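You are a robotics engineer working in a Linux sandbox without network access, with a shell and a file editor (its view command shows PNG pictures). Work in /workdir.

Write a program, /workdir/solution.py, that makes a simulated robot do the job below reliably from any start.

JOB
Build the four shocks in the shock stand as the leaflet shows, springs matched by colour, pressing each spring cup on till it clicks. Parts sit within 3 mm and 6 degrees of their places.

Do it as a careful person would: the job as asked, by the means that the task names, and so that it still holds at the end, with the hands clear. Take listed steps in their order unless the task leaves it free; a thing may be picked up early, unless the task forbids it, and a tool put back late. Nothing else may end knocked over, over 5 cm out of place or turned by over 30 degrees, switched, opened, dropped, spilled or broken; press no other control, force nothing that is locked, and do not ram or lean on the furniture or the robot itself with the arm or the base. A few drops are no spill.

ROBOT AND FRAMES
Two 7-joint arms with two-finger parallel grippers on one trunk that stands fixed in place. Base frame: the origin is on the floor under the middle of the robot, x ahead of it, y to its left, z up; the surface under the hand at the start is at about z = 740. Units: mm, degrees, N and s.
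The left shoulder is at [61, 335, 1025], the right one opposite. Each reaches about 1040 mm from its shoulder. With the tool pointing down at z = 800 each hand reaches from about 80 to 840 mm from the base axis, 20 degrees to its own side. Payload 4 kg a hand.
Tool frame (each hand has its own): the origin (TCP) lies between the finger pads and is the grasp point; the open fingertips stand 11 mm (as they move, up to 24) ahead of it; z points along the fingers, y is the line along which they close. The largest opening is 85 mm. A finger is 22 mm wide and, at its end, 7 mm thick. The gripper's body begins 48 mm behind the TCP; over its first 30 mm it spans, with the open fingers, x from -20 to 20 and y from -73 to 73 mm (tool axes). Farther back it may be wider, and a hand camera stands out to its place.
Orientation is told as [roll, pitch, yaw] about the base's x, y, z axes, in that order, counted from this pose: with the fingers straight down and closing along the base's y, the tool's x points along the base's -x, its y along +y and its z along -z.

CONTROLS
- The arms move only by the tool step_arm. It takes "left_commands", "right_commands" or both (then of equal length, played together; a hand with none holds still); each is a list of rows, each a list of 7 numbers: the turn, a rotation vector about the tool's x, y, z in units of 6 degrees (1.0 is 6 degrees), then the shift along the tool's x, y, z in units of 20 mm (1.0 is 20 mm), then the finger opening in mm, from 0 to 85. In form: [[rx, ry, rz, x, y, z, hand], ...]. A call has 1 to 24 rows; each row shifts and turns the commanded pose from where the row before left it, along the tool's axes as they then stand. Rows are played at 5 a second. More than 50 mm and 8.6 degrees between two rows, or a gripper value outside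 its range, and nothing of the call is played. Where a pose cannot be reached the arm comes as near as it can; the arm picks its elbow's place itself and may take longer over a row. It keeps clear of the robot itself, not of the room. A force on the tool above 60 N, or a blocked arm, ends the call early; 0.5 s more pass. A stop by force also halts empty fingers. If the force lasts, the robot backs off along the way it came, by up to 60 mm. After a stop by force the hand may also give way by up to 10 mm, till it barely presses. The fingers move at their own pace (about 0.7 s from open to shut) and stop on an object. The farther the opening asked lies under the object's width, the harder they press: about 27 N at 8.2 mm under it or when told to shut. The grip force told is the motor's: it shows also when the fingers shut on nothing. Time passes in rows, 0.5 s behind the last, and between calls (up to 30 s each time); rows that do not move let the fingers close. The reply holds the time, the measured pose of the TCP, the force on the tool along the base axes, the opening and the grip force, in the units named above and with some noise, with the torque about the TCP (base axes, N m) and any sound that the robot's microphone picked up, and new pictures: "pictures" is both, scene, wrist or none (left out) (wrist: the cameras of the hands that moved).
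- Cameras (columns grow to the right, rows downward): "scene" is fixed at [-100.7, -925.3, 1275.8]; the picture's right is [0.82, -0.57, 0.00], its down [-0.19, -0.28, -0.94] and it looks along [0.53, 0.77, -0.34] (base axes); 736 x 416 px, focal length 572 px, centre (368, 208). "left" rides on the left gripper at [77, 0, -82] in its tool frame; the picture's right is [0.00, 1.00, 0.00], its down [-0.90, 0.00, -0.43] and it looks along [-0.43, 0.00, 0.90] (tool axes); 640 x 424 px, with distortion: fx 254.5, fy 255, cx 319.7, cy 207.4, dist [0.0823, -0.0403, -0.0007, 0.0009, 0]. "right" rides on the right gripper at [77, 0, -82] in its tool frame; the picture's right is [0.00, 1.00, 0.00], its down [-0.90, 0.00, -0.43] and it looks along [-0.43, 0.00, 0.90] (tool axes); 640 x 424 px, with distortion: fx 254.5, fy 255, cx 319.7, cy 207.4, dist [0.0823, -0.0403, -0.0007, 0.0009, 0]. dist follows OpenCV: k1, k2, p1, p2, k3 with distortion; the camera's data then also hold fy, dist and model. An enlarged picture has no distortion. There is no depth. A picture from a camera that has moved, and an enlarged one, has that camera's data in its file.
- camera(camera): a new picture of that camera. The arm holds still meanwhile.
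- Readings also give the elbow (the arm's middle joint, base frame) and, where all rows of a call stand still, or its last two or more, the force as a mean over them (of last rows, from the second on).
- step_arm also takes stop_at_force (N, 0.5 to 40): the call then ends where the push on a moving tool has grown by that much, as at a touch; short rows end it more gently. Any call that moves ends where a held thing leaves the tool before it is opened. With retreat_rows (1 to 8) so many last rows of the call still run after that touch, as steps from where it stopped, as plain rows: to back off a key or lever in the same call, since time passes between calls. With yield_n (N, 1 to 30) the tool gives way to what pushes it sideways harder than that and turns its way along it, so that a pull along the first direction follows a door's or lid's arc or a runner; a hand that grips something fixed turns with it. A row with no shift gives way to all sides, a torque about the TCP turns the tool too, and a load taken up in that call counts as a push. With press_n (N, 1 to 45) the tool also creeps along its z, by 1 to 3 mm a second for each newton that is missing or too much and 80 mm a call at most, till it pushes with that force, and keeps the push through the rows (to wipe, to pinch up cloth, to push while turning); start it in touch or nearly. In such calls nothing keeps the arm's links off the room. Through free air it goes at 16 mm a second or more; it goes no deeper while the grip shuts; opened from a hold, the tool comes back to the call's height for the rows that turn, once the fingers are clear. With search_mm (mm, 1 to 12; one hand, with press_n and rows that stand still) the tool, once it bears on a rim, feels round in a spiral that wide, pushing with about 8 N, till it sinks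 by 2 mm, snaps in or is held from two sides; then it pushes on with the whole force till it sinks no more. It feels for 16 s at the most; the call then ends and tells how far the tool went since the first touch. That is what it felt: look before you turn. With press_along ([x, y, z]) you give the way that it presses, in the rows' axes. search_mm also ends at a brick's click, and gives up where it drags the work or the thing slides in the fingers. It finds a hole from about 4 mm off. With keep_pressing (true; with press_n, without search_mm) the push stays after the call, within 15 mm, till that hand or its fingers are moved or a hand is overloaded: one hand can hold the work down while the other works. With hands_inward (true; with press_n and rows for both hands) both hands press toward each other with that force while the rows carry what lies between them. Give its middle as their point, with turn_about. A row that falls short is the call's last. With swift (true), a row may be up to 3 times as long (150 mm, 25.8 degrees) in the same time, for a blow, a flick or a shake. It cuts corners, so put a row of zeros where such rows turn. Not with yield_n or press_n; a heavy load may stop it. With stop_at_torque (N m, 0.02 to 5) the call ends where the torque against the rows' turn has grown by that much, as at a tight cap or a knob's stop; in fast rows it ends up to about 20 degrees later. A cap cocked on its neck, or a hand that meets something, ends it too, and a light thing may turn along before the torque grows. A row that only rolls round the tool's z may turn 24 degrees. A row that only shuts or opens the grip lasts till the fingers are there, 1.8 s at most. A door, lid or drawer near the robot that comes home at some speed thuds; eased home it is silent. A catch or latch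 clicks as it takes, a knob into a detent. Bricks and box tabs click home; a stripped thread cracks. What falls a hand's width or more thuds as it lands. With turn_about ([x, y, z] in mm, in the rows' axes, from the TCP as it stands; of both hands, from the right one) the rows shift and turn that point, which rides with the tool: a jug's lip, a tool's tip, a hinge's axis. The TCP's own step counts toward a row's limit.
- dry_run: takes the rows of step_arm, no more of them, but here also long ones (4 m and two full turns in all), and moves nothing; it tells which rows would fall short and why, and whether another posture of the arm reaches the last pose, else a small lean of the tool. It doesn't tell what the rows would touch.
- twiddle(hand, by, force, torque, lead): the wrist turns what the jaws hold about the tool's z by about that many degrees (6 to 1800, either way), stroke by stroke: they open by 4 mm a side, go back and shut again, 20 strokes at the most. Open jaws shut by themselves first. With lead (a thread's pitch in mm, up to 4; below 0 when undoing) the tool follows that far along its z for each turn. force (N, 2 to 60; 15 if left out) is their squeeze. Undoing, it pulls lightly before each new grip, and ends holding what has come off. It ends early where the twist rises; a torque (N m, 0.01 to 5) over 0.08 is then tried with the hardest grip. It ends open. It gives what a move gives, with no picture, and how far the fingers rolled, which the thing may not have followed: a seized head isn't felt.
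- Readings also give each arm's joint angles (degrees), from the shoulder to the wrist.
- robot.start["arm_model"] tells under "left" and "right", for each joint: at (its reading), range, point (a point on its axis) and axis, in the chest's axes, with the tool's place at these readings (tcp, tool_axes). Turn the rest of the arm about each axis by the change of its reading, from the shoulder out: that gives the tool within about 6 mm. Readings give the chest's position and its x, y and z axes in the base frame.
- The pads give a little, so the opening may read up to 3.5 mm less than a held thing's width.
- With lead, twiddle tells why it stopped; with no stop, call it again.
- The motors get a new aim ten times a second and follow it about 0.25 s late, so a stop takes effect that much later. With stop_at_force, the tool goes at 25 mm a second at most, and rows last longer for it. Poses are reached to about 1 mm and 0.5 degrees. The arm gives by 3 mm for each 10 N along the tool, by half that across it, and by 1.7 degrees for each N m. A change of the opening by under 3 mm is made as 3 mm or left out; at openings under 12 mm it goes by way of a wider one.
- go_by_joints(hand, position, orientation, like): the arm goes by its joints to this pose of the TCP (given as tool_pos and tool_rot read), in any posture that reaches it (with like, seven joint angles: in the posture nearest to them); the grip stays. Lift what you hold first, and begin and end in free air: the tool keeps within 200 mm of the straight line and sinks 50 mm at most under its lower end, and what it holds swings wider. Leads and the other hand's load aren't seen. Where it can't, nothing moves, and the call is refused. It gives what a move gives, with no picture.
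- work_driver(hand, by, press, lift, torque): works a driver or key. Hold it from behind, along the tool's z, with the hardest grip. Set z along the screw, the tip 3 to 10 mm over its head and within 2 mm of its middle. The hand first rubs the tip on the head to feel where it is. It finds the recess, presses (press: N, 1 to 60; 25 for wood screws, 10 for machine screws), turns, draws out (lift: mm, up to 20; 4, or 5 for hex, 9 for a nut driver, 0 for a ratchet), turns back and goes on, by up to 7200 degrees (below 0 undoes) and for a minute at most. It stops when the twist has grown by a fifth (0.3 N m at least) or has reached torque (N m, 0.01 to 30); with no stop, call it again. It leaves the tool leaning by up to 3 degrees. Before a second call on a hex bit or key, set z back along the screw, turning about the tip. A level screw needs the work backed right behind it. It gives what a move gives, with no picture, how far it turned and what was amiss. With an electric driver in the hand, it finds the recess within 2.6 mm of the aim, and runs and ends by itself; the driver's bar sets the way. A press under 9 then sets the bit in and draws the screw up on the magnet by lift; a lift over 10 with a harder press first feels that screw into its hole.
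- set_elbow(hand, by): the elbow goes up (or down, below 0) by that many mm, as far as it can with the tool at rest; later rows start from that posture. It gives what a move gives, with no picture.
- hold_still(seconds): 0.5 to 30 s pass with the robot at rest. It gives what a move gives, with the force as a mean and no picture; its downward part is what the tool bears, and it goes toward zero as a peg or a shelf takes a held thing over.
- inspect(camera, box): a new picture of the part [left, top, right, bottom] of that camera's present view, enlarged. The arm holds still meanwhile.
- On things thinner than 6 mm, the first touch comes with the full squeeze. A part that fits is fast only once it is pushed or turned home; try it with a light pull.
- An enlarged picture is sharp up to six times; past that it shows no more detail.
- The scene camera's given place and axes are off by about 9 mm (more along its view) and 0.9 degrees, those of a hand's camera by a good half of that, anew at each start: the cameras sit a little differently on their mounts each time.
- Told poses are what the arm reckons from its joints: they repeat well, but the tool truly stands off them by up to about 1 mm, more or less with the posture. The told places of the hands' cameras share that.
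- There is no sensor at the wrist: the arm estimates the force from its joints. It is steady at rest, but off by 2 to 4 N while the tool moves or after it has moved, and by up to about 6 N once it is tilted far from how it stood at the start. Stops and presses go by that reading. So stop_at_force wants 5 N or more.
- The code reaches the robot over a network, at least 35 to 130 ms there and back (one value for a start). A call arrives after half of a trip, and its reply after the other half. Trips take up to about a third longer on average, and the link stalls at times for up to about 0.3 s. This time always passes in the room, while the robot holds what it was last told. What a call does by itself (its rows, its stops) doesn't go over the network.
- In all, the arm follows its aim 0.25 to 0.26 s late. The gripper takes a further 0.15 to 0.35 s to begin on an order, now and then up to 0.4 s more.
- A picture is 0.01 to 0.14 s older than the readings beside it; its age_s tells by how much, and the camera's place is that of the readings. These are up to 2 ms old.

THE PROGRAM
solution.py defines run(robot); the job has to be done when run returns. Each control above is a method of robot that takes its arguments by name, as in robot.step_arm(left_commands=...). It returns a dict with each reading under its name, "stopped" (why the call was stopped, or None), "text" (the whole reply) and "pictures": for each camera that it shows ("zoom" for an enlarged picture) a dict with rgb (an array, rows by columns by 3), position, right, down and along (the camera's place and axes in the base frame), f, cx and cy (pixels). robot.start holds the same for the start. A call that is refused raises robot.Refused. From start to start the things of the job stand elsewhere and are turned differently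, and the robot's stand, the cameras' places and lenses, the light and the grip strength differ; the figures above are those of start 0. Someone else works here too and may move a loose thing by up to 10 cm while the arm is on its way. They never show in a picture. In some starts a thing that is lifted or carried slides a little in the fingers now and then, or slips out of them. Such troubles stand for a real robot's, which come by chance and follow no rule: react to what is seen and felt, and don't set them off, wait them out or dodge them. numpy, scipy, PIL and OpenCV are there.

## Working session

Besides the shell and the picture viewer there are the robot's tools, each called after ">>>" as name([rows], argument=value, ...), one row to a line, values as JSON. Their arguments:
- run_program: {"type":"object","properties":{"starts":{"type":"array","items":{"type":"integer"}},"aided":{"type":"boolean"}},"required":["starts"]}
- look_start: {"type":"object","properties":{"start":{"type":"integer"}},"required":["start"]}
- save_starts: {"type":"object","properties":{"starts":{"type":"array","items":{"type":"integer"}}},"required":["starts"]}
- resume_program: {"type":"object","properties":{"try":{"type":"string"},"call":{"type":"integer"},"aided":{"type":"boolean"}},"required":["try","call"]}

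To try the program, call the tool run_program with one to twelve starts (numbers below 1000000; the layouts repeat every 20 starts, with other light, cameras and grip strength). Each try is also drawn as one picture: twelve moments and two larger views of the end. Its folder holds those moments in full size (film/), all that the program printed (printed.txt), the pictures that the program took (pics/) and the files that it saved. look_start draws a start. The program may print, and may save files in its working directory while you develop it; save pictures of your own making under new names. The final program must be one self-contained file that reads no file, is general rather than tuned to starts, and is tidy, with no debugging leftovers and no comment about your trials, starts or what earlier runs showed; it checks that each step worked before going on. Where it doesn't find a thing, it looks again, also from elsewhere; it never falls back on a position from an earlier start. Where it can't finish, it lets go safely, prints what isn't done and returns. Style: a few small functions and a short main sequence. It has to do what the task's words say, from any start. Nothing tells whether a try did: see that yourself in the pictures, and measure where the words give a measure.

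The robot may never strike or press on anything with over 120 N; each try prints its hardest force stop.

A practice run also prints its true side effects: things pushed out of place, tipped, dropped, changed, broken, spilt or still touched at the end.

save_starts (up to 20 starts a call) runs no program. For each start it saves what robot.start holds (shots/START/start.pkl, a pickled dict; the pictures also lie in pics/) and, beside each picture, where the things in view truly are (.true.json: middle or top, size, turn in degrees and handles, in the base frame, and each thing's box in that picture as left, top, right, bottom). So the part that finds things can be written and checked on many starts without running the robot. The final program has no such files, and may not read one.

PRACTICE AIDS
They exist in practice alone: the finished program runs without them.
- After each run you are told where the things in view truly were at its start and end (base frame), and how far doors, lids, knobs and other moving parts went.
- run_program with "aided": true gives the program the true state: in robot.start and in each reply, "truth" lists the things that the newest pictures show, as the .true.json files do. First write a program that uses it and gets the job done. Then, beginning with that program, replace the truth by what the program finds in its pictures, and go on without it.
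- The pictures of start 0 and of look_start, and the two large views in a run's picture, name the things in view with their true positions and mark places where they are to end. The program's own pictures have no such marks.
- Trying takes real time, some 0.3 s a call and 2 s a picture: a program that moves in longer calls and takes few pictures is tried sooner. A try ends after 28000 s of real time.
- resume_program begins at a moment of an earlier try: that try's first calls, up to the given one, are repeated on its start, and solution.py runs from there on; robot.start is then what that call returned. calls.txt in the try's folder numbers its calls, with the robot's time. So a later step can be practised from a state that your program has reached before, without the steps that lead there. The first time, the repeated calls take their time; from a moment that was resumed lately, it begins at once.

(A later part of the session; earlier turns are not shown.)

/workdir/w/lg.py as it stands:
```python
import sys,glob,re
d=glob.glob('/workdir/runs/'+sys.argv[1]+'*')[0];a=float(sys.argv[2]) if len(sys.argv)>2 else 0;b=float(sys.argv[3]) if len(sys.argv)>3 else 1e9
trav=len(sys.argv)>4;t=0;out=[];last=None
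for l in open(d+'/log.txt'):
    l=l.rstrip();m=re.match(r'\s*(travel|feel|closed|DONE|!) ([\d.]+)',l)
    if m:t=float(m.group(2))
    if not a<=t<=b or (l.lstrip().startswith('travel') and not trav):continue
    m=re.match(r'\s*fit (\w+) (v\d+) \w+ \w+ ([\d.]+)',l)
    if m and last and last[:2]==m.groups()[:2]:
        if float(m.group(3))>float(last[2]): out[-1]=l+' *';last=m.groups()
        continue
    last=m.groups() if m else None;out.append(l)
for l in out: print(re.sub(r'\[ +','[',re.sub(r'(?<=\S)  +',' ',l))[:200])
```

```bash
cd /workdir; python3 w/lg.py 031_start270 400 5600 | grep -v cup | cut -c1-200 | head -150
```

```text
CAL left [-0.8 -3.7 -2.7 0.3 -0. 0. ] yaw 53.2 v6
CAL right [2.7 2.8 9.5 -0. -0.3 -0. ] yaw 53.4 v12
  scan [530. 240. 755.] 85 v12 cpu 15.7
      shock orange 0.79 at [554. 269. 755.4] ax [86 49 -11]
      shock orange 0.74 at [514.9 271.3 763. ] ax [95 31 0]
  pick left shock orange 0.74 at [514.9 271.3 763. ] ax [95 31 0] heldax [100. 0. 0.] yaw -162 cpu 0.2
    feel 490.5 left goal [466.3 255.7 827.7] off [0.6 -0.3 -0.4] F 0.1
    fit pick v14 shock orange 0.75 at [513.8 271. 762.5] ax [95 30 1] moved [-1. -0.2 -0.5] 0.9
    feel 493.1 left goal [465.1 255.9 812.2] off [-0.3 0.1 -0.4] F 0.7
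    feel 495.4 left goal [465.1 255.9 777.2] off [-0.3 -0.2 3.1] F 8.0
Trying again: the fingers did not close on the shock.
  scan [465. 256.2 755. ] 85 v15 cpu 10.2
      shock orange 0.80 at [554.5 269.5 754.9] ax [87 49 -9]
      shock orange 0.77 at [514.6 272.1 763.4] ax [95 30 0]
  scan [554.5 269.5 755. ] 85 v17 cpu 15.6
      shock orange 0.79 at [514.9 272.4 762.4] ax [95 30 0]
      shock orange 0.70 at [554.4 269.5 755.1] ax [87 49 -10]
  pick left shock orange 0.79 at [514.9 272.4 762.4] ax [95 30 0] heldax [100. 0. 0.] yaw -162 cpu 0.2
    feel 546.2 left goal [481.5 261.9 826.9] off [-1.6 -0.7 0.3] F 0.2
    fit pick v19 shock orange 0.71 at [513.9 271.9 762.1] ax [96 30 1] moved [-1. -0.5 -0.3] 0.7
    feel 548.9 left goal [480.5 261.5 811.7] off [-0. 0.3 -0.3] F 0.4
    feel 551.2 left goal [480.5 261.5 776.7] off [-0.1 0.1 -0.3] F 1.2
Trying again: the fingers did not close on the shock.
  scan [554.4 269.5 755. ] 85 v20 cpu 16.3
      shock orange 0.80 at [514.2 272.7 762.3] ax [95 30 0]
      shock orange 0.70 at [555.1 270.1 754.7] ax [84 53 -10]
  pick left shock orange 0.70 at [555.1 270.1 754.7] ax [84 53 -10] heldax [99. 0. -14.] yaw -148 cpu 0.2
    feel 588.7 left goal [544.2 263.3 822.3] off [-0.6 -0.6 -0.4] F 0.7
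    fit pick v22 shock orange 0.84 at [554.1 269.4 753.9] ax [85 53 -8] moved [-1. -0.7 -0.8] 1.0
    feel 591.6 left goal [543. 262.3 806.3] off [-0.7 -0. -1.2] F 0.9
     ! 593.6 left [543.3 261.6 790.2] F 0.8 w 32.9 stopped in row 7 (left hand): the force on the tool changed by as much as was asked; the commanded pose now lies on the row's line, as far along as t
    feel 593.6 left goal [543. 262.3 771.3] off [0.3 -0.7 18.9] F 0.8
Trying again: the fingers met something beside the shock.
  scan [543.3 261.6 755. ] 85 v23 cpu 16.2
      shock orange 0.75 at [554.9 270. 755.4] ax [84 53 -11]
      shock orange 0.74 at [514.3 272.8 763. ] ax [95 30 0]
  pick left shock orange 0.74 at [514.3 272.8 763. ] ax [95 30 0] heldax [100. 0. 0.] yaw -163 cpu 0.2
    feel 627.0 left goal [465.7 257.5 827.7] off [-0.1 0.5 -1. ] F 0.6
    fit pick v25 shock orange 0.74 at [513.6 272.4 762.5] ax [96 30 1] moved [-0.8 -0.4 -0.5] 0.5
    feel 629.6 left goal [464.8 257.4 812.2] off [-0. -0.1 -0.4] F 1.6
    feel 631.9 left goal [464.8 257.4 777.2] off [-0.1 -0.3 3.4] F 7.8
Trying again: the fingers did not close on the shock.
  scan [554.9 270. 755. ] 85 v26 cpu 14.5
      shock orange 0.79 at [515. 272.9 762.7] ax [96 29 0]
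      shock orange 0.70 at [555.5 270.4 755. ] ax [85 51 -10]
  pick left shock orange 0.79 at [515. 272.9 762.7] ax [96 29 0] heldax [100. 0. 0.] yaw -163 cpu 0.2
    feel 667.0 left goal [481.5 262.7 827.2] off [0.6 -0.6 -0.6] F 0.4
    fit pick v28 shock orange 0.69 at [514.1 272.5 762.2] ax [96 29 1] moved [-0.9 -0.5 -0.5] 0.9
    feel 669.6 left goal [480.5 262.4 811.8] off [-0.3 -0.1 -0.5] F -0.3
    feel 671.9 left goal [480.5 262.4 776.8] off [-0. 0.1 0.6] F 0.4
Trying again: the fingers did not close on the shock.
  scan [480.1 262.6 755. ] 85 v29 cpu 14.8
      shock orange 0.77 at [555.7 270.9 754. ] ax [86 51 -9]
      shock orange 0.70 at [514.7 273.3 763.2] ax [96 29 0]
  scan [555.7 270.9 755. ] 85 v31 cpu 14.3
      shock orange 0.74 at [514.4 273.6 762.5] ax [96 29 0]
      shock orange 0.70 at [555. 270.6 755.3] ax [86 51 -10]
  pick left shock orange 0.70 at [555. 270.6 755.3] ax [86 51 -10] heldax [96. 0. -28.] yaw -149 cpu 0.1
    feel 726.9 left goal [556.3 271.3 822.2] off [-0.1 0.3 -0.3] F 0.4
    fit pick v33 shock orange 0.79 at [553.9 269.8 754.5] ax [86 51 -9] moved [-1.1 -0.8 -0.7] 0.6
    feel 729.7 left goal [555.1 270.5 806.4] off [-0.4 -0.7 -0.4] F -0.5
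     ! 731.9 left [556.5 270.9 782.1] F 1.0 w 32.9 stopped in row 8 (left hand): the force on the tool changed by as much as was asked; the commanded pose now lies on the row's line, as far along as t
    feel 731.9 left goal [555.1 270.5 771.4] off [1.4 0.4 10.7] F 1.0
Trying again: the fingers met something beside the shock.
  scan [514.4 273.6 755. ] 85 v34 cpu 15.4
      shock orange 0.81 at [557.3 268.5 755.1] ax [86 50 -10]
      shock orange 0.69 at [518.9 271. 763.6] ax [96 28 0]
  pick left shock orange 0.81 at [557.3 268.5 755.1] ax [86 50 -10] heldax [96. 0. 28.] yaw -150 cpu 0.1
    feel 766.2 left goal [523. 248.6 826. ] off [-1. 0.6 -0.9] F 0.1
    fit pick v36 shock orange 0.83 at [557. 268.4 753.8] ax [86 50 -9] moved [-0.3 -0.1 -1.3] 0.9
    feel 769.0 left goal [522.6 247.9 809.1] off [0.6 -0.1 -0.7] F -0.5
     ! 770.7 left [522.7 247.5 796.5] F -0.1 w 39.1 stopped in row 6 (left hand): the force on the tool changed by as much as was asked; the commanded pose now lies on the row's line, as far along as 
    feel 770.7 left goal [522.6 247.9 774.1] off [0.1 -0.4 22.4] F -0.1
Trying again: the fingers met something beside the shock.
  scan [522.7 247.5 755. ] 85 v37 cpu 12.7
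      shock orange 0.81 at [557.7 268.7 753.8] ax [86 50 -9]
      shock orange 0.68 at [518.8 271.2 762.3] ax [96 29 0]
  pick left shock orange 0.81 at [557.7 268.7 753.8] ax [86 50 -9] heldax [91. 0. 41.] yaw -150 cpu 0.1
    feel 801.8 left goal [544.5 261. 822.5] off [-1.5 -0.2 0.8] F 0.2
    fit pick v39 shock orange 0.87 at [556.7 268.4 753.4] ax [86 50 -9] moved [-1. -0.3 -0.4] 0.4
    feel 804.5 left goal [543.6 260.4 807. ] off [0.1 -0.2 -0.3] F -0.8
     ! 806.5 left [544.3 259.9 790.3] F 1.6 w 33.1 stopped in row 7 (left hand): the force on the tool changed by as much as was asked; the commanded pose now lies on the row's line, as far along as t
    feel 806.5 left goal [543.6 260.4 772. ] off [0.7 -0.5 18.3] F 1.6
Trying again: the fingers met something beside the shock.
  scan [518.8 271.2 755. ] 85 v40 cpu 15.5
      shock orange 0.83 at [557.8 268.5 753.8] ax [86 50 -10]
      shock orange 0.68 at [519.2 271. 762.8] ax [96 28 0]
  pick left shock orange 0.83 at [557.8 268.5 753.8] ax [86 50 -10] heldax [96. 0. 28.] yaw -150 cpu 0.1
    feel 840.0 left goal [509.6 240.5 826.1] off [0.4 -2.1 0.9] F 0.0
    fit pick v42 shock orange 0.81 at [557. 268.4 753.3] ax [86 50 -8] moved [-0.8 -0.1 -0.5] 0.9
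    feel 842.9 left goal [508.4 240.3 809.7] off [0.2 0.5 -0.5] F -0.6
     ! 844.6 left [508.6 239.4 795.4] F 0.1 w 36.8 stopped in row 6 (left hand): the force on the tool changed by as much as was asked; the commanded pose now lies on the row's line, as far along as t
    feel 844.6 left goal [508.4 240.3 774.7] off [0.2 -0.9 20.7] F 0.1
Trying again: the fingers met something beside the shock.
  scan [508.6 239.4 755. ] 85 v43 cpu 17.7
      shock orange 0.75 at [557.6 268.7 754.2] ax [86 50 -9]
      shock orange 0.74 at [518.1 271.4 762.6] ax [96 29 0]
  scan [557.6 268.7 755. ] 85 v45 cpu 9.2
      shock orange 0.74 at [518.1 271.5 762.6] ax [96 29 0]
      shock orange 0.70 at [557.4 268.4 754.5] ax [86 50 -10]
  scan [480. -11.6 755. ] 160 v47 cpu 23.0
  scan [480. 248.4 755. ] 160 v49 cpu 11.3
      shock orange 0.83 at [558. 268.8 754.3] ax [86 50 -11]
      shock orange 0.72 at [518.5 271.3 763.5] ax [96 29 0]
  scan [558. 268.8 755. ] 85 v51 cpu 8.1
      shock orange 0.80 at [517.9 271.7 762.1] ax [96 29 0]
      shock orange 0.72 at [557.2 268.7 754.5] ax [86 50 -10]
  scan [480. -271.6 755. ] 160 v53 cpu 10.3
      spring orange 0.98 at [540.5 -407.7 751.4] ax [7 100 0]
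      spring blue 0.97 at [550.5 -292. 772.8] ax [0 0 100]
      spring blue 0.97 at [550.4 -245.9 773.2] ax [0 0 100]
      spring orange 0.96 at [618.3 -202.7 751.6] ax [100 1 0]
  scan [324. 118.4 755. ] 160 v55 cpu 16.7
      shock orange 0.70 at [520.5 272.5 760. ] ax [96 29 0]
      spring orange 0.44 at [533.7 253.8 757. ] ax [-86 -48 19]
  scan [520.5 272.5 755. ] 85 v57 cpu 9.7
      shock orange 0.81 at [557.5 268.4 754.4] ax [86 50 -10]
      shock orange 0.68 at [518.3 271.2 763.4] ax [96 28 0]
  pick left shock orange 0.81 at [557.5 268.4 754.4] ax [86 50 -10] heldax [96. 0. -28.] yaw -150 cpu 0.1
    feel 1020.1 left goal [558.7 269.1 821.3] off [-0.9 -0.3 -0.9] F -0.2
    fit pick v59 shock orange 0.79 at [555.7 267.4 753.9] ax [86 50 -10] moved [-1.7 -1. -0.5] 0.3
    feel 1022.6 left goal [556.9 268.1 805.8] off [0.5 0.8 0.1] F -1.8
     ! 1024.8 left [556.8 269.2 782.4] F 0.7 w 32.9 stopped in row 8 (left hand): the force on the tool changed by as much as was asked; the commanded pose now lies on the row's line, as far along as 
    feel 1024.8 left goal [556.9 268.1 770.8] off [-0.1 1.1 11.6] F 0.7
Trying again: the fingers met something beside the shock.
  scan [518.3 271.2 755. ] 85 v60 cpu 11.9
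      shock orange 0.84 at [558.2 267.3 753.9] ax [86 50 -10]
      shock orange 0.69 at [519.7 269.9 762.7] ax [96 28 0]
  scan [480. -11.6 755. ] 160 v62 cpu 30.3
  scan [480. 248.4 755. ] 160 v64 cpu 17.5
      shock orange 0.81 at [558.8 267.6 754.7] ax [86 49 -12]
      shock orange 0.65 at [520.1 270.4 762.1] ax [96 29 -5]
  scan [558.8 267.6 755. ] 85 v66 cpu 14.4
      shock orange 0.73 at [558. 267.5 754.3] ax [86 50 -10]
      shock orange 0.72 at [519.5 270.4 761.9] ax [96 28 0]
  scan [480. -271.6 755. ] 160 v68 cpu 16.2
      spring orange 0.99 at [540.7 -408.1 750.4] ax [7 100 0]
      spring blue 0.97 at [550.6 -292.2 772. ] ax [0 0 100]
      spring blue 0.97 at [550.5 -246.1 772.4] ax [0 0 100]
      spring orange 0.89 at [618.4 -202.7 751. ] ax [-100 -1 0]
  scan [324. 118.4 755. ] 160 v70 cpu 17.9
      shock orange 0.67 at [520.5 269.6 762.4] ax [96 30 0]
  scan [520.5 269.6 755. ] 85 v72 cpu 8.5
      shock orange 0.82 at [558.2 267.4 754. ] ax [86 50 -10]
      shock orange 0.68 at [519.8 270. 763.2] ax [96 28 0]
  scan [324. -141.6 755. ] 160 v74 cpu 14.8
      spring blue 0.45 at [503.8 1.1 755.9] ax [-31 95 0]
      spring orange 0.44 at [467.9 -270.5 747.4] ax [1 -100 0]
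  scan [480. 456.4 755. ] 160 v76 cpu 9.1
  scan [480. -479.6 755. ] 160 v78 cpu 8.0
```

```bash
cd /workdir; cat w/p1.py w/p3.py
```

```text
"""Builds four shocks in the shock stand: shocks into their sockets, springs on, cups pressed home.

The hand cameras are calibrated on the stand, and every part is found by fitting its model to pictures.
A part is put in from above; one that lies is picked up by one hand and taken by its top by the other.
Lengths are in mm, angles in degrees.
"""
from dataclasses import dataclass, replace
from functools import lru_cache
from itertools import product

import cv2
import numpy as np
from scipy.ndimage import gaussian_filter1d
from scipy.spatial.transform import Rotation

X, Y, UP = np.eye(3)
HAND_DOWN = np.diag([-1.0, 1.0, -1.0])
TABLE = 740.0
SAFE = TABLE + 152.0        # whatever travels stays above this height, clear of the built shocks
HOVER = SAFE + 10.0         # the height of a part's lower end when it is lined up with its seat
MEETING = np.array([430.0, 0.0, 965.0])     # the nearest place at which both hands have room to meet
WRIST = 309.5               # from the TCP back to the wrist's centre
REACH = 716.0               # from the shoulder to the wrist's centre, a little short of full stretch
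QUARTER = np.array([[0.0, -1.0], [1.0, 0.0]])
CELL = 2.0                  # the grid on which things are searched for

SOCKETS = (("blue", -66), ("blue", -22), ("orange", 22), ("orange", 66))
LENGTH = {("shock", "blue"): 108, ("shock", "orange"): 126, ("spring", "blue"): 54, ("spring", "orange"): 72,
          ("cup", "dark"): 13, ("stand", "both"): 34}

# Width between the pads and where the fingertips come to, in the part's axes; heights under 0 count from its top.
TOP_GRIP = {"shock": (9.0, (0, 0, -19)), "spring": (24.2, (0, 0, -24)), "cup": (25.7, (0, 0, 1.5))}
PASSING_GRIPS = {"shock": [(19.1, (9.5, 0, 45)), (19.1, (9.5, 0, 56)), (25.0, (9.5, 0, 28)), (22.5, (9.5, 0, 12))],
                 "spring": [(24.2, (9, 0, 14))], "cup": [(25.7, (0, 0, 10))]}
FROM_SIDE = np.array([[0.0, 0.0, 1.0], [0.0, -1.0, 0.0], [1.0, 0.0, 0.0]])
LEANS = (0, -8, 8, -16, 16, -24, 24)

# How far a fit may shift a thing along x, y and z and turn it about them.
LOOSE = np.array([5, 5, 3, 8, 8, 8])
RESTING = np.array([4, 4, 0.7, 3, 3, 4])
FLAT = np.array([10, 10, 0, 0, 0, 6])
HELD = np.array([2, 2, 2, 4, 4, 4])
SEATED = np.array([0.4, 0.4, 1, 2, 2, 0])
UNCALIBRATED = np.array([10, 10, 10, 1, 1, 6])
MOUNT = np.array([4, 4, 6, 0.6, 0.6, 0.6])
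FOUND = 0.5                 # the share of a thing's outline that a picture has to show
ATTEMPTS = 20               # for each part


class Failure(Exception):
    """The job cannot be finished."""


class Trouble(Failure):
    """A step did not go as planned, and may be tried again."""


# ---------------------------------------------------------------- geometry

def unit(v):
    return v / np.maximum(np.linalg.norm(v, axis=-1, keepdims=True), 1e-9)


def turn(rotvec):
    return Rotation.from_rotvec(rotvec, degrees=True).as_matrix()


def turn_of(matrix):
    return Rotation.from_matrix(matrix).as_rotvec(degrees=True)


def angle(a, b):
    return np.degrees(np.arccos(np.clip(unit(a) @ unit(b), -1, 1)))


def swing(a, b):
    """The shortest turn that takes direction a to direction b."""
    return unit(np.cross(a, b)) * angle(a, b)


def bearing(v):
    return np.degrees(np.arctan2(v[1], v[0]))


def hand_down(yaw):
    return turn(UP * yaw) @ HAND_DOWN


def tilt_and_yaw(rot):
    tilt = swing(-UP, rot[:, 2])
    return tilt, bearing(-turn(-tilt) @ rot[:, 0])


def fingertip(opening):
    """How far the fingertips stand ahead of the TCP."""
    return np.sqrt(57.5 ** 2 - (opening / 2 - 5.5) ** 2) - 33.0


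def corners(boxes):
    """The eight corners of each box, given by its middle and half sizes."""
    return boxes[:, None, 0] + boxes[:, None, 1] * np.array(list(product((-1, 1), repeat=3)))


# ---------------------------------------------------------------- arms

class Arm:
    """One arm with its gripper and camera."""

    def __init__(self, robot, side):
        self.robot, self.side, self.sign = robot, side, 1 if side == "left" else -1
        start = robot.start
        self.shoulder = np.add(start["chest position"], start["arm_model"][side]["point"][1])
        self.clicked = False
        self.read(start)
        self.lens = start["pictures"][side]
        self.eye = self.rot.T @ (self.lens["position"] - self.pos), self.rot.T @ camera_axes(self.lens)
        self.white = white_of(self.lens["rgb"])
        self.mount = np.zeros(6)
        self.opening = 40.0
        self.held = None    # the part in the fingers, in tool axes

    def read(self, reply):
        self.pos = np.array(reply[self.side + "_tool_pos"], float)
        self.rot = Rotation.from_euler("xyz", reply[self.side + "_tool_rot"], degrees=True).as_matrix() @ HAND_DOWN
        self.width = reply[self.side + "_grip_width"]
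        self.joints = reply[self.side + "_joint angles"]
        self.clicked |= "snap" in reply["text"]
        return reply

    def boxes(self, opening):
        """The hand as boxes in tool axes: two fingers, two linkages, the body and the camera."""
        tip, half = fingertip(opening), opening / 2
        sides = [[(0, s * (half + 6), tip - 19), (11, 6, 19)] for s in (-1, 1)]
        sides += [[(0, s * (half / 2 + 28), tip - 66), (18, 22, 28)] for s in (-1, 1)]
        camera = self.eye[0] - 12 * self.eye[1][:, 2]
        return np.array(sides + [[(0, 0, -200), (42, 46, 135)], [camera, (25, 23, 22)]], float)

    def stretch(self, pos, rot):
        return np.linalg.norm(pos - WRIST * rot[:, 2] - self.shoulder)

    def winding(self, pos, rot):
        """The hand's turn from having its camera toward the shoulder; the wrist can't pass 0 or 360."""
        return self.sign * (tilt_and_yaw(rot)[1] - bearing(pos - self.shoulder)) % 360

    def reaches(self, pos, rot):
        return self.stretch(pos, rot) < REACH and 30 < self.winding(pos, rot) < 330

    def yaw_to(self, pos, rot):
        """The turn about the vertical that leads to a pose without winding the wrist past its stop."""
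        now = self.winding(self.pos, self.rot)
        now += 360 * round((180 - self.joints[6] - now) / 360)
        around = bearing(pos - self.shoulder) - bearing(self.pos - self.shoulder)
        return self.sign * (self.winding(pos, rot) - now) + around

    def play(self, poses, **stops):
        """Passes through the poses, one to a row, and returns the last reply."""
        rows, last = [], (self.pos, self.rot)
        for pos, rot in poses:
            step = np.r_[turn_of(last[1].T @ rot) / 6, last[1].T @ (pos - last[0]) / 20, self.opening]
            rows.append(step.tolist())
            last = pos, rot
        for first in range(0, len(rows), 24):
            try:
                reply = self.read(self.robot.step_arm(**{self.side + "_commands": rows[first:first + 24]}, **stops))
            except self.robot.Refused as refusal:
                raise Trouble(f"a move was refused: {refusal}") from refusal
            if self.held and self.width < 4:
                self.held = None
                raise Trouble("the part left the fingers")
            if reply["stopped"]:
                break
        return reply

    def line(self, pos, rot=None, step=30.0, **stops):
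        """A straight move with at most a small turn."""
        twist = np.zeros(3) if rot is None else turn_of(rot @ self.rot.T)
        count = int(max(np.linalg.norm(pos - self.pos) / step, np.linalg.norm(twist) / 6)) + 1
        shares = np.arange(1, count + 1) / count
        return self.play([(self.pos + s * (pos - self.pos), turn(s * twist) @ self.rot) for s in shares], **stops)

    def is_at(self, pos, rot):
        return np.linalg.norm(pos - self.pos) < 5 and np.linalg.norm(turn_of(rot @ self.rot.T)) < 3

    def travel(self, pos, rot):
        """A move through free air with any turn."""
        (tilt, yaw), new_tilt = tilt_and_yaw(self.rot), tilt_and_yaw(rot)[0]
        spin, lean = self.yaw_to(pos, rot), new_tilt - tilt
        count = int(max(np.linalg.norm(pos - self.pos) / 42, (np.linalg.norm(lean) + abs(spin)) / 8.4)) + 1
        self.play([(self.pos + s * (pos - self.pos), turn(tilt + s * lean) @ hand_down(yaw + s * spin))
                   for s in np.arange(1, count + 1) / count])
        if not self.is_at(pos, rot):
            self.change_posture(pos, rot)
        if not self.is_at(pos, rot):
            raise Trouble(f"the {self.side} arm fell short")

    def change_posture(self, pos, rot):
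        """Goes to the pose by the joints, with the elbow up and the wrist unwound."""
        posture = [-self.sign * bearing(pos - self.shoulder), 35, 0, 85, 0, 60, 180 - self.winding(pos, rot)]
        angles = Rotation.from_matrix(rot @ HAND_DOWN).as_euler("xyz", degrees=True)
        try:
            self.read(self.robot.go_by_joints(hand=self.side, position=pos.tolist(), orientation=angles.tolist(),
                                              like=[float(q) for q in posture]))
        except self.robot.Refused as refusal:
            print(f"The {self.side} arm keeps its posture: {refusal}")

    def above(self, pos, rot, held=None):
        """The place over a pose at which the hand and what it holds are clear of everything on the table."""
        points = np.vstack([*corners(self.boxes(20)), *([held.cloud()] if held else [])])
        return self.drawn_in(np.r_[pos[:2], max(pos[2], SAFE - (points @ rot[2]).min())], rot)

    def rise(self):
        """Goes straight up till it is free to travel."""
        top = self.above(self.pos, self.rot, self.held)
        if top[2] > self.pos[2] + 2:
            self.line(self.pos + min(top[2] - self.pos[2], 50) * UP, step=15)
            self.line(top)

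    def park(self):
        """Gets out of the other arm's way and clear of the work."""
        pos, rot = np.array([400, 420 * self.sign, 1040.0]), hand_down(90 * self.sign)
        if not self.is_at(pos, rot):
            self.rise()
            self.travel(pos, rot)
            if self.joints[1] < 0:
                self.change_posture(pos, rot)

    def feel_to(self, pos, rot=None, force=8.0, step=4.0):
        """A slow move that ends at a touch. Returns how far it stopped short, and the reply."""
        reply = self.line(pos, rot, step, stop_at_force=force)
        return np.linalg.norm(pos - self.pos), reply

    def set_fingers(self, opening):
        self.opening = float(opening)
        self.play([(self.pos, self.rot)] * 2)

    def let_go(self):
        self.held = None
        self.set_fingers(self.width + 14)

    def holding(self):
        """The held part in the base frame."""
        return self.held.carried(self.pos, self.rot)

    def drawn_in(self, pos, rot):
        """The nearest place at the same height that is in reach."""
        while self.stretch(pos, rot) > REACH:
            pos = pos + 5 * unit((self.shoulder - pos) * [1, 1, 0])
        return pos

    def look(self, points, margin=0.0):
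        """An enlarged picture that covers the points, as far as the camera sees them."""
        self.read(self.robot.hold_still(seconds=0.5))
        lens, points = self.lens, np.vstack([points + margin * side for side in (X, -X, Y, -Y, UP, -UP)])
        local = ((points - self.pos) @ self.rot - self.eye[0]) @ self.eye[1]
        pixels = lens["f"] * local[:, :2] / np.maximum(local[:, 2:], 1.0) + [lens["cx"], lens["cy"]]
        size = np.array(lens["rgb"].shape[1::-1])
        low, high = np.clip(pixels.min(0), 0, size), np.clip(pixels.max(0), 0, size)
        half = size * max(((high - low) / size).max(), 1 / 6) / 2
        middle = np.clip((low + high) / 2, half, size - half)
        box = [int(round(v)) for v in (*(middle - half), *(middle + half))]
        picture = self.robot.inspect(camera=self.side, box=box)["pictures"]["zoom"]
        fingers = corners(self.boxes(self.width)[:4]) @ self.rot.T + self.pos
        return View(picture, self.pos + self.rot @ self.eye[0], self.white, self.mount, fingers)
```

```bash
cd /workdir; ls runs | tail -20; ls runs/030_start270 runs/030_start270/film runs/031_start270 | head -80; cat runs/030_start270/printed.txt | head -40; python3 w/lg.py 031_start270 400 5600 | grep -E "pick|Trying|width| w " | grep -v "fit pick" | cut -c1-160 | tail -70
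```

```text
029_start241
029_start243
029_start245
029_start246
029_start250
029_start254
029_start255
030_start262
030_start263
030_start264
030_start265
030_start266
030_start267
030_start268
030_start269
030_start270
030_start271
030_start272
030_start273
031_start270
runs/030_start270:
calls.txt
film
film.png
pics
printed.txt
solution.py

runs/030_start270/film:
00_0s.png
01_67s.png
02_155s.png
03_236s.png
04_411s.png
05_714s.png
06_1176s.png
07_1568s.png
08_1951s.png
09_2284s.png
10_2837s.png
11_3343s.png

runs/031_start270:
calls.txt
film
film.png
fits.pkl
log.txt
pics
printed.txt
solution.py
views.pkl
Trying again: the part left the fingers.
Trying again: the fingers met something beside the shock.
Trying again: the fingers met something beside the shock.
Trying again: the fingers met something beside the shock.
Trying again: the fingers met something beside the shock.
Trying again: the fingers met something beside the shock.
Trying again: the fingers met something beside the shock.
Trying again: the fingers met something beside the shock.
Trying again: the fingers met something beside the shock.
Trying again: the fingers did not close on the shock.
Trying again: the fingers did not close on the shock.
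Trying again: the part left the fingers.
Not done, as a shock could not be put in. Still to be put in: orange shock, orange shock, blue spring, blue spring, orange spring, orange spring, dark cup, dark cup, dark cup, dark cup.
  pick left shock orange 0.74 at [514.9 271.3 763. ] ax [95 31 0] heldax [100. 0. 0.] yaw -162 cpu 0.2
Trying again: the fingers did not close on the shock.
  pick left shock orange 0.79 at [514.9 272.4 762.4] ax [95 30 0] heldax [100. 0. 0.] yaw -162 cpu 0.2
Trying again: the fingers did not close on the shock.
  pick left shock orange 0.70 at [555.1 270.1 754.7] ax [84 53 -10] heldax [99. 0. -14.] yaw -148 cpu 0.2
     ! 593.6 left [543.3 261.6 790.2] F 0.8 w 32.9 stopped in row 7 (left hand): the force on the tool changed by as much as was asked; the commanded pose now l
Trying again: the fingers met something beside the shock.
  pick left shock orange 0.74 at [514.3 272.8 763. ] ax [95 30 0] heldax [100. 0. 0.] yaw -163 cpu 0.2
Trying again: the fingers did not close on the shock.
  pick left shock orange 0.79 at [515. 272.9 762.7] ax [96 29 0] heldax [100. 0. 0.] yaw -163 cpu 0.2
Trying again: the fingers did not close on the shock.
  pick left shock orange 0.70 at [555. 270.6 755.3] ax [86 51 -10] heldax [96. 0. -28.] yaw -149 cpu 0.1
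     ! 731.9 left [556.5 270.9 782.1] F 1.0 w 32.9 stopped in row 8 (left hand): the force on the tool changed by as much as was asked; the commanded pose now l
Trying again: the fingers met something beside the shock.
  pick left shock orange 0.81 at [557.3 268.5 755.1] ax [86 50 -10] heldax [96. 0. 28.] yaw -150 cpu 0.1
     ! 770.7 left [522.7 247.5 796.5] F -0.1 w 39.1 stopped in row 6 (left hand): the force on the tool changed by as much as was asked; the commanded pose now 
Trying again: the fingers met something beside the shock.
  pick left shock orange 0.81 at [557.7 268.7 753.8] ax [86 50 -9] heldax [91. 0. 41.] yaw -150 cpu 0.1
     ! 806.5 left [544.3 259.9 790.3] F 1.6 w 33.1 stopped in row 7 (left hand): the force on the tool changed by as much as was asked; the commanded pose now l
Trying again: the fingers met something beside the shock.
  pick left shock orange 0.83 at [557.8 268.5 753.8] ax [86 50 -10] heldax [96. 0. 28.] yaw -150 cpu 0.1
     ! 844.6 left [508.6 239.4 795.4] F 0.1 w 36.8 stopped in row 6 (left hand): the force on the tool changed by as much as was asked; the commanded pose now l
Trying again: the fingers met something beside the shock.
  pick left shock orange 0.81 at [557.5 268.4 754.4] ax [86 50 -10] heldax [96. 0. -28.] yaw -150 cpu 0.1
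     ! 1024.8 left [556.8 269.2 782.4] F 0.7 w 32.9 stopped in row 8 (left hand): the force on the tool changed by as much as was asked; the commanded pose now 
Trying again: the fingers met something beside the shock.
  pick left shock orange 0.72 at [519.4 270.4 762.1] ax [96 28 0] heldax [100. 0. 0.] yaw -164 cpu 0.2
     ! 1394.3 left [501. 263.5 792.6] F -0.2 w 32.9 stopped in row 7 (left hand): the force on the tool changed by as much as was asked; the commanded pose now 
Trying again: the fingers met something beside the shock.
  pick left shock orange 0.73 at [519.6 270.5 762. ] ax [96 28 0] heldax [99. 0. -14.] yaw -163 cpu 0.2
     ! 1857.4 left [515.2 268.1 795.6] F -1.1 w 32.9 stopped in row 7 (left hand): the force on the tool changed by as much as was asked; the commanded pose now
Trying again: the fingers met something beside the shock.
  pick left shock orange 0.71 at [519.6 270.6 762.3] ax [96 29 0] heldax [91. 0. -41.] yaw -163 cpu 0.2
Trying again: the fingers did not close on the shock.
  pick left shock orange 0.73 at [520.1 269. 762.8] ax [96 29 0] heldax [96. 0. -28.] yaw -163 cpu 0.1
     ! 2713.3 left [519.3 268.1 796.4] F -0.9 w 32.9 stopped in row 7 (left hand): the force on the tool changed by as much as was asked; the commanded pose now
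Trying again: the fingers met something beside the shock.
  pick left shock orange 0.64 at [559.5 265.7 755.2] ax [82 56 -10] heldax [96. 0. 28.] yaw -146 cpu 0.2
     ! 3111.9 left [526.6 242.6 795.6] F -0.7 w 38.9 stopped in row 6 (left hand): the force on the tool changed by as much as was asked; the commanded pose now
Trying again: the fingers met something beside the shock.
  pick left shock orange 0.67 at [559.5 265.7 754.3] ax [83 55 -10] heldax [96. 0. 28.] yaw -146 cpu 0.2
     ! 3590.1 left [513.2 233.6 791.6] F -1.5 w 36.0 stopped in row 7 (left hand): the force on the tool changed by as much as was asked; the commanded pose now
Trying again: the fingers met something beside the shock.
  pick left shock orange 0.83 at [519.7 269.4 761.9] ax [96 29 0] heldax [99. 0. 14.] yaw -163 cpu 0.2
Trying again: the fingers did not close on the shock.
  pick left shock orange 0.70 at [559. 266.1 754.2] ax [83 56 -9] heldax [91. 0. 41.] yaw -146 cpu 0.1
     ! 4501.2 left [546.3 256.7 790.4] F -1.9 w 33.6 stopped in row 7 (left hand): the force on the tool changed by as much as was asked; the commanded pose now
Trying again: the fingers met something beside the shock.
  pick left shock orange 0.73 at [519.6 269.7 763. ] ax [96 29 0] heldax [91. 0. -41.] yaw -163 cpu 0.1
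     ! 4875.1 left [519. 89.5 945. ] F -3.2 w 0.0 stopped in row 13 (left hand): the held thing left the tool; the commanded pose is now the measured one thud
Trying again: the part left the fingers.
  pick left shock orange 0.90 at [535.7 41. 761.6] ax [72 -65 25] heldax [100. 0. 0.] yaw 138 cpu 0.1
  pick left shock orange 0.71 at [558.5 266.8 754.5] ax [82 56 -10] heldax [100. 0. 0.] yaw -146 cpu 0.1
```

```bash
cd /workdir; ls runs/031_start270/pics | head -20; cat w/p2.py
```

```text
1000_zoom.json
1000_zoom.png
1004_zoom.json
1004_zoom.png
1008_zoom.json
1008_zoom.png
1011_zoom.json
1011_zoom.png
1015_zoom.json
1015_zoom.png
1018_zoom.json
1018_zoom.png
1021_zoom.json
1021_zoom.png
1024_zoom.json
1024_zoom.png
1028_zoom.json
1028_zoom.png
1031_zoom.json
1031_zoom.png

# ---------------------------------------------------------------- the things

@dataclass(eq=False)
class Thing:
    """The stand or a part. Its axis is the z of rot and begins at pos, at the end that is down once built."""
    kind: str
    colour: str
    pos: np.ndarray
    rot: np.ndarray
    score: float = 0.0

    @property
    def axis(self):
        return self.rot[:, 2]

    @property
    def sort(self):
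        return self.kind, self.colour

    @property
    def length(self):
        return LENGTH[self.sort]

    @property
    def middle(self):
        return self.at(self.length / 2)

    def at(self, height):
        return self.pos + height * self.axis

    def placed(self, points):
        return self.pos + points @ self.rot.T

    def carried(self, pos, rot):
        return replace(self, pos=pos + rot @ self.pos, rot=rot @ self.rot)

    def relative(self, pos, rot):
        return replace(self, pos=rot.T @ (self.pos - pos), rot=rot.T @ self.rot)

    def posed(self, middle, rot):
        return replace(self, pos=middle - self.length / 2 * rot[:, 2], rot=rot)

    def spun(self, by):
        return replace(self, rot=self.rot @ turn(UP * by))

    def nudged(self, move, pivot):
        spin = turn(move[3:])
        return self.carried(pivot - spin @ pivot + move[:3], spin)

    def cloud(self):
        """Points all over its surface."""
        found = []
        for _, profile, x in pieces(*self.sort):
            heights, radii = np.array(profile).T
            levels = np.linspace(heights[0], heights[-1], int(np.ptp(heights) / 9) + 2)
            found.append(rings(tuple(zip(levels, np.interp(levels, heights, radii))), x, 12))
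        return self.placed(np.vstack(found))

    def coincides(self, other):
        return np.linalg.norm(self.middle - other.middle) < 14 and angle(self.axis, other.axis) < 35

    def overlaps(self, other):
        share = 0.55 if self.kind == other.kind == "shock" else 1   # the thin rods of two shocks may lie closer
        mine, its = (np.linspace(thing.at(6), thing.at(share * thing.length - 6), 12) for thing in (self, other))
        return np.linalg.norm(mine[:, None] - its, axis=2).min() < 15


def pieces(kind, colour):
    """A thing's shape as convex turned pieces: shade, profile of (height, radius), place along the thing's x."""
    n = LENGTH[kind, colour]
    if kind == "stand":
        return [("blue" if x < 0 else "warm", ((10, 16.1), (33.5, 16.1), (34, 15.6)), x) for _, x in SOCKETS]
    if kind == "spring":
        return [(colour, ((0.7, 12), (n - 0.7, 12)), 0)]
    if kind == "cup":
        return [("dark", ((0, 8.7), (2.5, 13), (9, 13), (13, 8)), 0)]
    body = 0.556 * n - 8
    return [(colour, ((8, 9.5), (10, 11.5), (22, 11.5)), 0), (colour, ((25.5, 12.8), (31.5, 12.8)), 0),
            (None, ((31.5, 10), (body, 10), (body + 7, 6.5)), 0),
            ("dark", ((n - 28, 4), (n - 25, 6.5), (n - 22, 6.5), (n - 20, 4.5)), 0),
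            ("dark", ((n - 20, 4.5), (n - 4.5, 4.5), (n - 2, 3.7), (n - 0.7, 2.4), (n, 0.5)), 0)]


@lru_cache(maxsize=None)
def rings(profile, x=0, count=48):
    """Points round each circle of a profile."""
    around = np.arange(count) * 2 * np.pi / count
    return np.array([(x + r * np.cos(a), r * np.sin(a), height) for height, r in profile for a in around])


# ---------------------------------------------------------------- pictures

def camera_axes(picture):
    return Rotation.from_matrix(np.array([picture["right"], picture["down"], picture["along"]]).T).as_matrix()


def white_of(rgb):
    """The colour of grey in this camera."""
    pixels = rgb.reshape(-1, 3).astype(np.float32)
    return np.median(pixels[(pixels.min(1) > 0.7 * pixels.max(1)) & (pixels.max(1) > 70)], axis=0)


class View:
    """An enlarged picture with its camera, as maps of how blue, how orange and how dark each pixel is."""

    def __init__(self, picture, position, white, mount, fingers):
        self.told = position, camera_axes(picture)
        self.f, self.centre = picture["f"], np.array([picture["cx"], picture["cy"]]) - 0.5
        self.size, self.fingers = np.array(picture["rgb"].shape[1::-1]), fingers
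        self.set_mount(mount)
        balanced = np.minimum(picture["rgb"] / white, 255 / white.max())
        red, green, blue = np.moveaxis(cv2.GaussianBlur(balanced, (0, 0), 0.6), 2, 0)
        self.maps = {"blue": np.maximum((blue - (red + green) / 2) / (blue + 0.3), -0.1) / 0.45,
                     "orange": np.maximum((red - green) / (red + 0.15), 0.0) / 0.3,
                     "dark": (1 - np.minimum(np.maximum(red, blue), 1.0)) / 0.6,
                     "warm": ((red - blue) / (red + 0.4)).clip(0, 0.5) / 0.4}
        self.busy = cv2.blur(np.hypot(*np.gradient(cv2.GaussianBlur(np.log(green + 0.2), (0, 0), 1))), (5, 5))

    def set_mount(self, mount):
        """Corrects the camera's told place by a shift and a turn in its own axes."""
        pos, axes = self.told
        self.pos, self.axes = pos + axes @ mount[:3], axes @ turn(mount[3:])

    def project(self, points):
        local = (points - self.pos) @ self.axes
        return self.f * local[..., :2] / np.maximum(local[..., 2:], 1.0) + self.centre

    def scale(self, point):
        """Pixels to a millimetre."""
        return self.f / max((point - self.pos) @ self.axes[:, 2], 30.0)

    def hull(self, points):
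        """Which of the points make up their outline, in turn."""
        return cv2.convexHull(self.project(points).astype(np.float32), returnPoints=False)[:, 0]

    def covers(self, points, pixels, margin):
        """Which pixels lie within a margin in mm round a convex body."""
        polygon = self.project(points[self.hull(points)])
        outward = unit(np.roll(polygon, -1, 0) - polygon) @ QUARTER
        return (pixels @ outward.T - (polygon * outward).sum(1) < margin * self.scale(points.mean(0))).all(1)


def sample(image, pixels):
    flat = pixels.reshape(len(pixels), -1, 2).astype(np.float32)
    return cv2.remap(image, flat, None, cv2.INTER_LINEAR, borderMode=cv2.BORDER_REPLICATE).reshape(pixels.shape[:-1])


# ---------------------------------------------------------------- fitting a thing to pictures

def trace(thing, view, loop):
    """Points a millimetre apart on the outline of the thing's own points, with their pixels and outward normals."""
    loop = loop[view.hull(thing.placed(loop))]
    loop = np.vstack([loop, loop[:1]])
    steps = np.diff(view.project(thing.placed(loop)), axis=0)
    run = np.r_[0, np.cumsum(np.linalg.norm(steps, axis=1))] / view.scale(thing.middle)
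    marks = np.arange(0, run[-1], 1.0)
    points = np.array([np.interp(marks, run, column) for column in loop.T]).T
    normals = unit(steps)[np.searchsorted(run, marks, side="right") - 1] @ QUARTER
    return points, view.project(thing.placed(points)), normals


def outlines(thing, view, others):
    """The thing's edges as (shade, sort, points, pixels, normals, which of them can be seen)."""
    own = [(shade, rings(profile, x)) for shade, profile, x in pieces(thing.kind, thing.colour)]
    bodies = [(shade, thing.placed(loop), loop) for shade, loop in own]
    bodies += [(shade, other.placed(rings(profile, x)), None) for other in others
               for shade, profile, x in pieces(other.kind, other.colour)]
    edges = [(shade, "coil" if thing.kind == "spring" else "rim", loop) for shade, loop in own if shade]
    facing = angle(thing.axis, view.pos - thing.pos)
    if thing.kind == "cup" and facing < 75:
        edges += [("dark", "crease", rings(((13, 5),))), ("dark", "crease", rings(((13, 8),)))]
    if thing.kind == "cup" and facing > 105:
        edges += [("dark", "bore", rings(((0, 7),))), ("dark", "spigot", rings(((0, 8.7),)))]
    for shade, sort, loop in edges:
        points, pixels, normals = trace(thing, view, loop)
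        distance = np.linalg.norm(thing.placed(loop.mean(0)) - view.pos)
        seen = ((pixels > 3) & (pixels < view.size - 4)).all(1)
        for finger in view.fingers:
            seen &= ~view.covers(finger, pixels, 1.0)
        for its_shade, body, its_loop in bodies:
            in_front = np.linalg.norm(body.mean(0) - view.pos) < distance
            alike = sort in ("rim", "coil") and (its_shade == shade or {its_shade, shade} == {"warm", "orange"})
            if its_loop is not loop and (in_front or alike):
                seen &= ~view.covers(body, pixels, 0.0 if alike and its_loop is not None else 1.0)
        yield shade, sort, points, pixels, normals, seen


def nearest_edges(view, shade, sort, pixels, normals, scale, reach):
    """How many pixels along the normals the picture's edges lie from the given ones, and how strong they are."""
    span = max(scale * (min(reach, 1.5) if sort == "crease" else reach), 2.0)
    across = np.arange(-span - 2, span + 2, 0.5)
    along = scale * (np.linspace(-3.6, 3.6, 13) if sort == "coil" else np.array([-0.4, 0, 0.4]))
    band = sample(view.maps[shade], pixels[:, None, None] + across[:, None, None] * normals[:, None, None]
                  + along[:, None] * (normals @ QUARTER)[:, None, None])
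    profile = np.maximum.accumulate(band.max(2)[:, ::-1], 1)[:, ::-1] if sort == "coil" else band.mean(2)
    blur = max(1.5, 0.5 * scale)
    drop = -4 * blur * gaussian_filter1d(profile, blur, axis=1, order=1, mode="nearest")
    drop = {"crease": 4 * abs(drop), "bore": 2 * drop, "spigot": -2 * drop}.get(sort, drop)
    best = 1 + np.argmax((drop * np.exp(-0.5 * (across / span) ** 2))[:, 1:-1], axis=1)
    before, peak, after = (drop[np.arange(len(best)), best + k] for k in (-1, 0, 1))
    shift = np.clip((before - after) / np.minimum(2 * (before - 2 * peak + after), -1e-6), -1, 1)
    return across[best] + shift / 2, peak


class Match:
    """A thing's outline paired with the edges that a view shows within reach of it."""

    def __init__(self, thing, view, others, reach):
        self.view, self.scale, self.close, self.seen, pairs = view, view.scale(thing.middle), 0, 0, []
        for shade, sort, points, pixels, normals, seen in outlines(thing, view, others):
            offset, strength = nearest_edges(view, shade, sort, pixels, normals, self.scale, reach)
            found = seen & (strength > 0.25)
            pairs.append((points[found], (pixels + offset[:, None] * normals)[found], normals[found]))
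            self.close += (found & (abs(offset) < max(0.7 * self.scale, 1.0))).sum()
            self.seen += seen.sum()
        self.points, self.targets, self.normals = map(np.concatenate, zip(*pairs))

    def misfit(self, thing):
        return ((self.view.project(thing.placed(self.points)) - self.targets) * self.normals).sum(1) / self.scale


def settle(misfit, x, reach):
    """Robust least squares; x is counted in standard deviations from what was expected."""
    one = np.eye(len(x))
    for _ in range(4):
        errors = misfit(x)
        slopes = np.array([misfit(x + 1e-3 * step) - errors for step in one]) / 1e-3
        weighted = slopes * 2 / (1 + (3 * errors / reach) ** 2)
        x = x - np.linalg.solve(weighted @ slopes.T + one, weighted @ errors + x)
    return x


def fit(thing, views, others=(), slack=LOOSE, pivot=None, reach=4.0):
    """The thing moved to where the views show it; its score is the share of its outline that is found."""
    pivot, x, now = thing.middle if pivot is None else pivot, np.zeros(6), thing
    for limit in [r for r in (8, 6, 4, 3, 2, 1.5, 1, 1) if r <= reach]:
        matches = [Match(now, view, others, limit) for view in views]
        x = settle(lambda x: np.concatenate([m.misfit(thing.nudged(x * slack, pivot)) for m in matches]), x, limit)
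        now = thing.nudged(x * slack, pivot)
    matches = [Match(now, view, others, 1.5) for view in views]
    return replace(now, score=sum(m.close for m in matches) / (sum(m.seen for m in matches) + 5))


def likeliest(things):
    return max(things, key=lambda thing: thing.score)


def fit_cup(guess, views, others):
    """A cup's outline hardly tells how it lies, so its fit begins upright, leaning, on its side and upside down."""
    middle = fit(guess, views, others).middle
    best = likeliest(fit(guess.posed(middle, rot), views, others, reach=1.5) for rot in turns(0, 20) + turns(20, 21))
    if best.score < 0.85:
        starts = [guess.posed(guess.middle + 3 * UP, rot) for rot in turns(90, 30)]
        starts += [guess.posed(guess.middle + (x, y, -3), turn(Y * 180)) for x, y in product((-3, 0, 3), repeat=2)]
        best = likeliest([best] + [fit(start, views, others, reach=3) for start in starts])
    return replace(best, score=best.score * min(1.0, 2 * guess.score))


def fit_mount(stands, views):
    """The camera's mount that makes the stands seen in several views one and the same, and that stand."""
    matches = [Match(stand, view, (), 1.5) for stand, view in zip(stands, views)]
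    first = Thing("stand", "both", stands[0].pos * [1, 1, 0] + TABLE * UP, turn(UP * bearing(stands[0].rot[:, 0])))

    def apply(x):
        for view in views:
            view.set_mount(x[:6] * MOUNT)
        return first.nudged(x[6:] * [10, 10, 0, 0.1, 0.1, 6], first.pos)

    x = np.zeros(12)
    for limit in (50, 5, 1, 1):
        x = settle(lambda x: np.concatenate([m.misfit(apply(x)) for m in matches]), x, limit)
    return x[:6] * MOUNT, apply(x)


# ---------------------------------------------------------------- searching pictures for things

def turns(tilt, step):
    """Turns that tilt an axis this much to all sides, about step degrees apart."""
    count = int(360 / step * np.sin(np.radians(tilt))) + 1
    return [turn(UP * 360 * k / count) @ turn(Y * tilt) for k in range(count)]


def poses(kind, colour, askew):
    """The ways that a thing may stand or lie, or hang askew on the stand."""
    if kind == "stand":
        return [Thing(kind, colour, TABLE * UP, turn(UP * yaw)) for yaw in range(0, 360, 5)]
    step, tilts, heights = {"shock": (6, [90], [0, 12]), "spring": (10, [0, 90], [3]), "cup": (30, [0], [3])}[kind]
    if askew:
        step, tilts, heights = {"shock": (9, range(0, 121, 9), range(0, 37, 12)),
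                                "spring": (15, range(0, 91, 15), range(0, 101, 10)),
                                "cup": (30, [0], range(2, 131, 8))}[kind]
    found, half = [], LENGTH[kind, colour] / 2
    for tilt, height in product(tilts, heights):
        middle = TABLE + height + half * abs(np.cos(np.radians(tilt))) + 12 * np.sin(np.radians(tilt))
        found += [Thing(kind, colour, middle * UP - half * rot[:, 2], rot) for rot in turns(tilt, step)]
    return found


def probes(thing):
    """For each shade, points just inside and just outside the thing's flanks."""
    found = {}
    sideways = rings(((0, 1),), 0, 12)
    sideways = sideways[abs(sideways @ thing.rot[2]) < 0.2]
    for shade, profile, x in pieces(thing.kind, thing.colour):
        heights, radii = np.array(profile).T
        for height in np.linspace(heights[0] + 2, heights[-1] - 2, int(np.ptp(heights) / 14) + 2) if shade else ():
            radius = np.interp(height, heights, radii)
            found.setdefault(shade, []).append([x * X + height * UP + r * sideways for r in (radius - 2, radius + 4)])
    return {shade: thing.placed(np.concatenate(pairs, axis=1)) for shade, pairs in found.items()}


def guesses(kind, colour, views, centre, radius, askew=False):
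    """The likeliest places for a thing, from the space that all views show filled with its shades."""
    cells = np.arange(-radius - 70, radius + 70, CELL)
    grid = np.stack(np.meshgrid(centre[0] + cells, centre[1] + cells, [0.0], indexing="ij"), -1)[:, :, 0]

    @lru_cache(maxsize=None)
    def solid(view, shade):
        size = int({"spring": 7, "cup": 5}.get(kind, 2) * view.scale(centre)) | 1
        image = cv2.morphologyEx(view.maps[shade].clip(0, 1.5), cv2.MORPH_CLOSE, np.ones((size, size)))
        for finger in view.fingers:
            cv2.fillConvexPoly(image, view.project(finger[view.hull(finger)]).astype(np.int32), 0)
        image[[0, -1]] = image[:, [0, -1]] = 0
        return cv2.GaussianBlur(image, (0, 0), view.scale(centre))

    @lru_cache(maxsize=None)
    def filled(shade, level):
        return np.min([sample(solid(view, shade), view.project(grid + level * CELL * UP)) for view in views], axis=0)

    def mean_at(shade, points):
        steps = np.round(points / CELL).astype(int)
        return sum(np.roll(filled(shade, z // 2 * 2), (-x, -y), (0, 1)) for x, y, z in steps) / len(steps)

    found = []
    for model in poses(kind, colour, askew):
        score = np.min([mean_at(shade, inner) - mean_at(shade, outer)
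                        for shade, (inner, outer) in probes(model).items()], axis=0)
        for i, j in np.argwhere((score > 0.15) & (score == cv2.dilate(score, np.ones((9, 9))))):
            found.append(replace(model, pos=model.pos + grid[i, j], score=score[i, j]))
    found = sorted(found, key=lambda guess: -guess.score)[:600]
    return distinct(found, lambda a, b: a.coincides(b) or kind == "cup" and a.overlaps(b))


def distinct(things, same, merit=lambda thing: thing.score):
    """The things, the best first, without those that are the same as a better one."""
    kept = []
    for thing in sorted(things, key=merit, reverse=True):
        if not any(same(thing, other) for other in kept):
            kept.append(thing)
    return kept


def at_rest(part):
    """The part with its y level, and upright or level where it nearly is."""
    tilt = angle(part.axis, UP)
    tilt = 0 if tilt < 6 else 180 if tilt > 174 else 90 if abs(tilt - 90) < 3 else tilt
    return part.posed(part.middle, turn(UP * bearing(part.axis)) @ turn(Y * tilt))


def clutter(views, part, points):
    """How much the views show at these points other than the part and a plain surface."""
    edges = [sample(view.busy, view.project(points)[:, None])[:, 0] * view.scale(part.middle)
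             * ~view.covers(part.cloud(), view.project(points), 2.0) for view in views]
    return np.mean(np.clip(np.array(edges) / 0.05 - 0.5, 0, 1))
```

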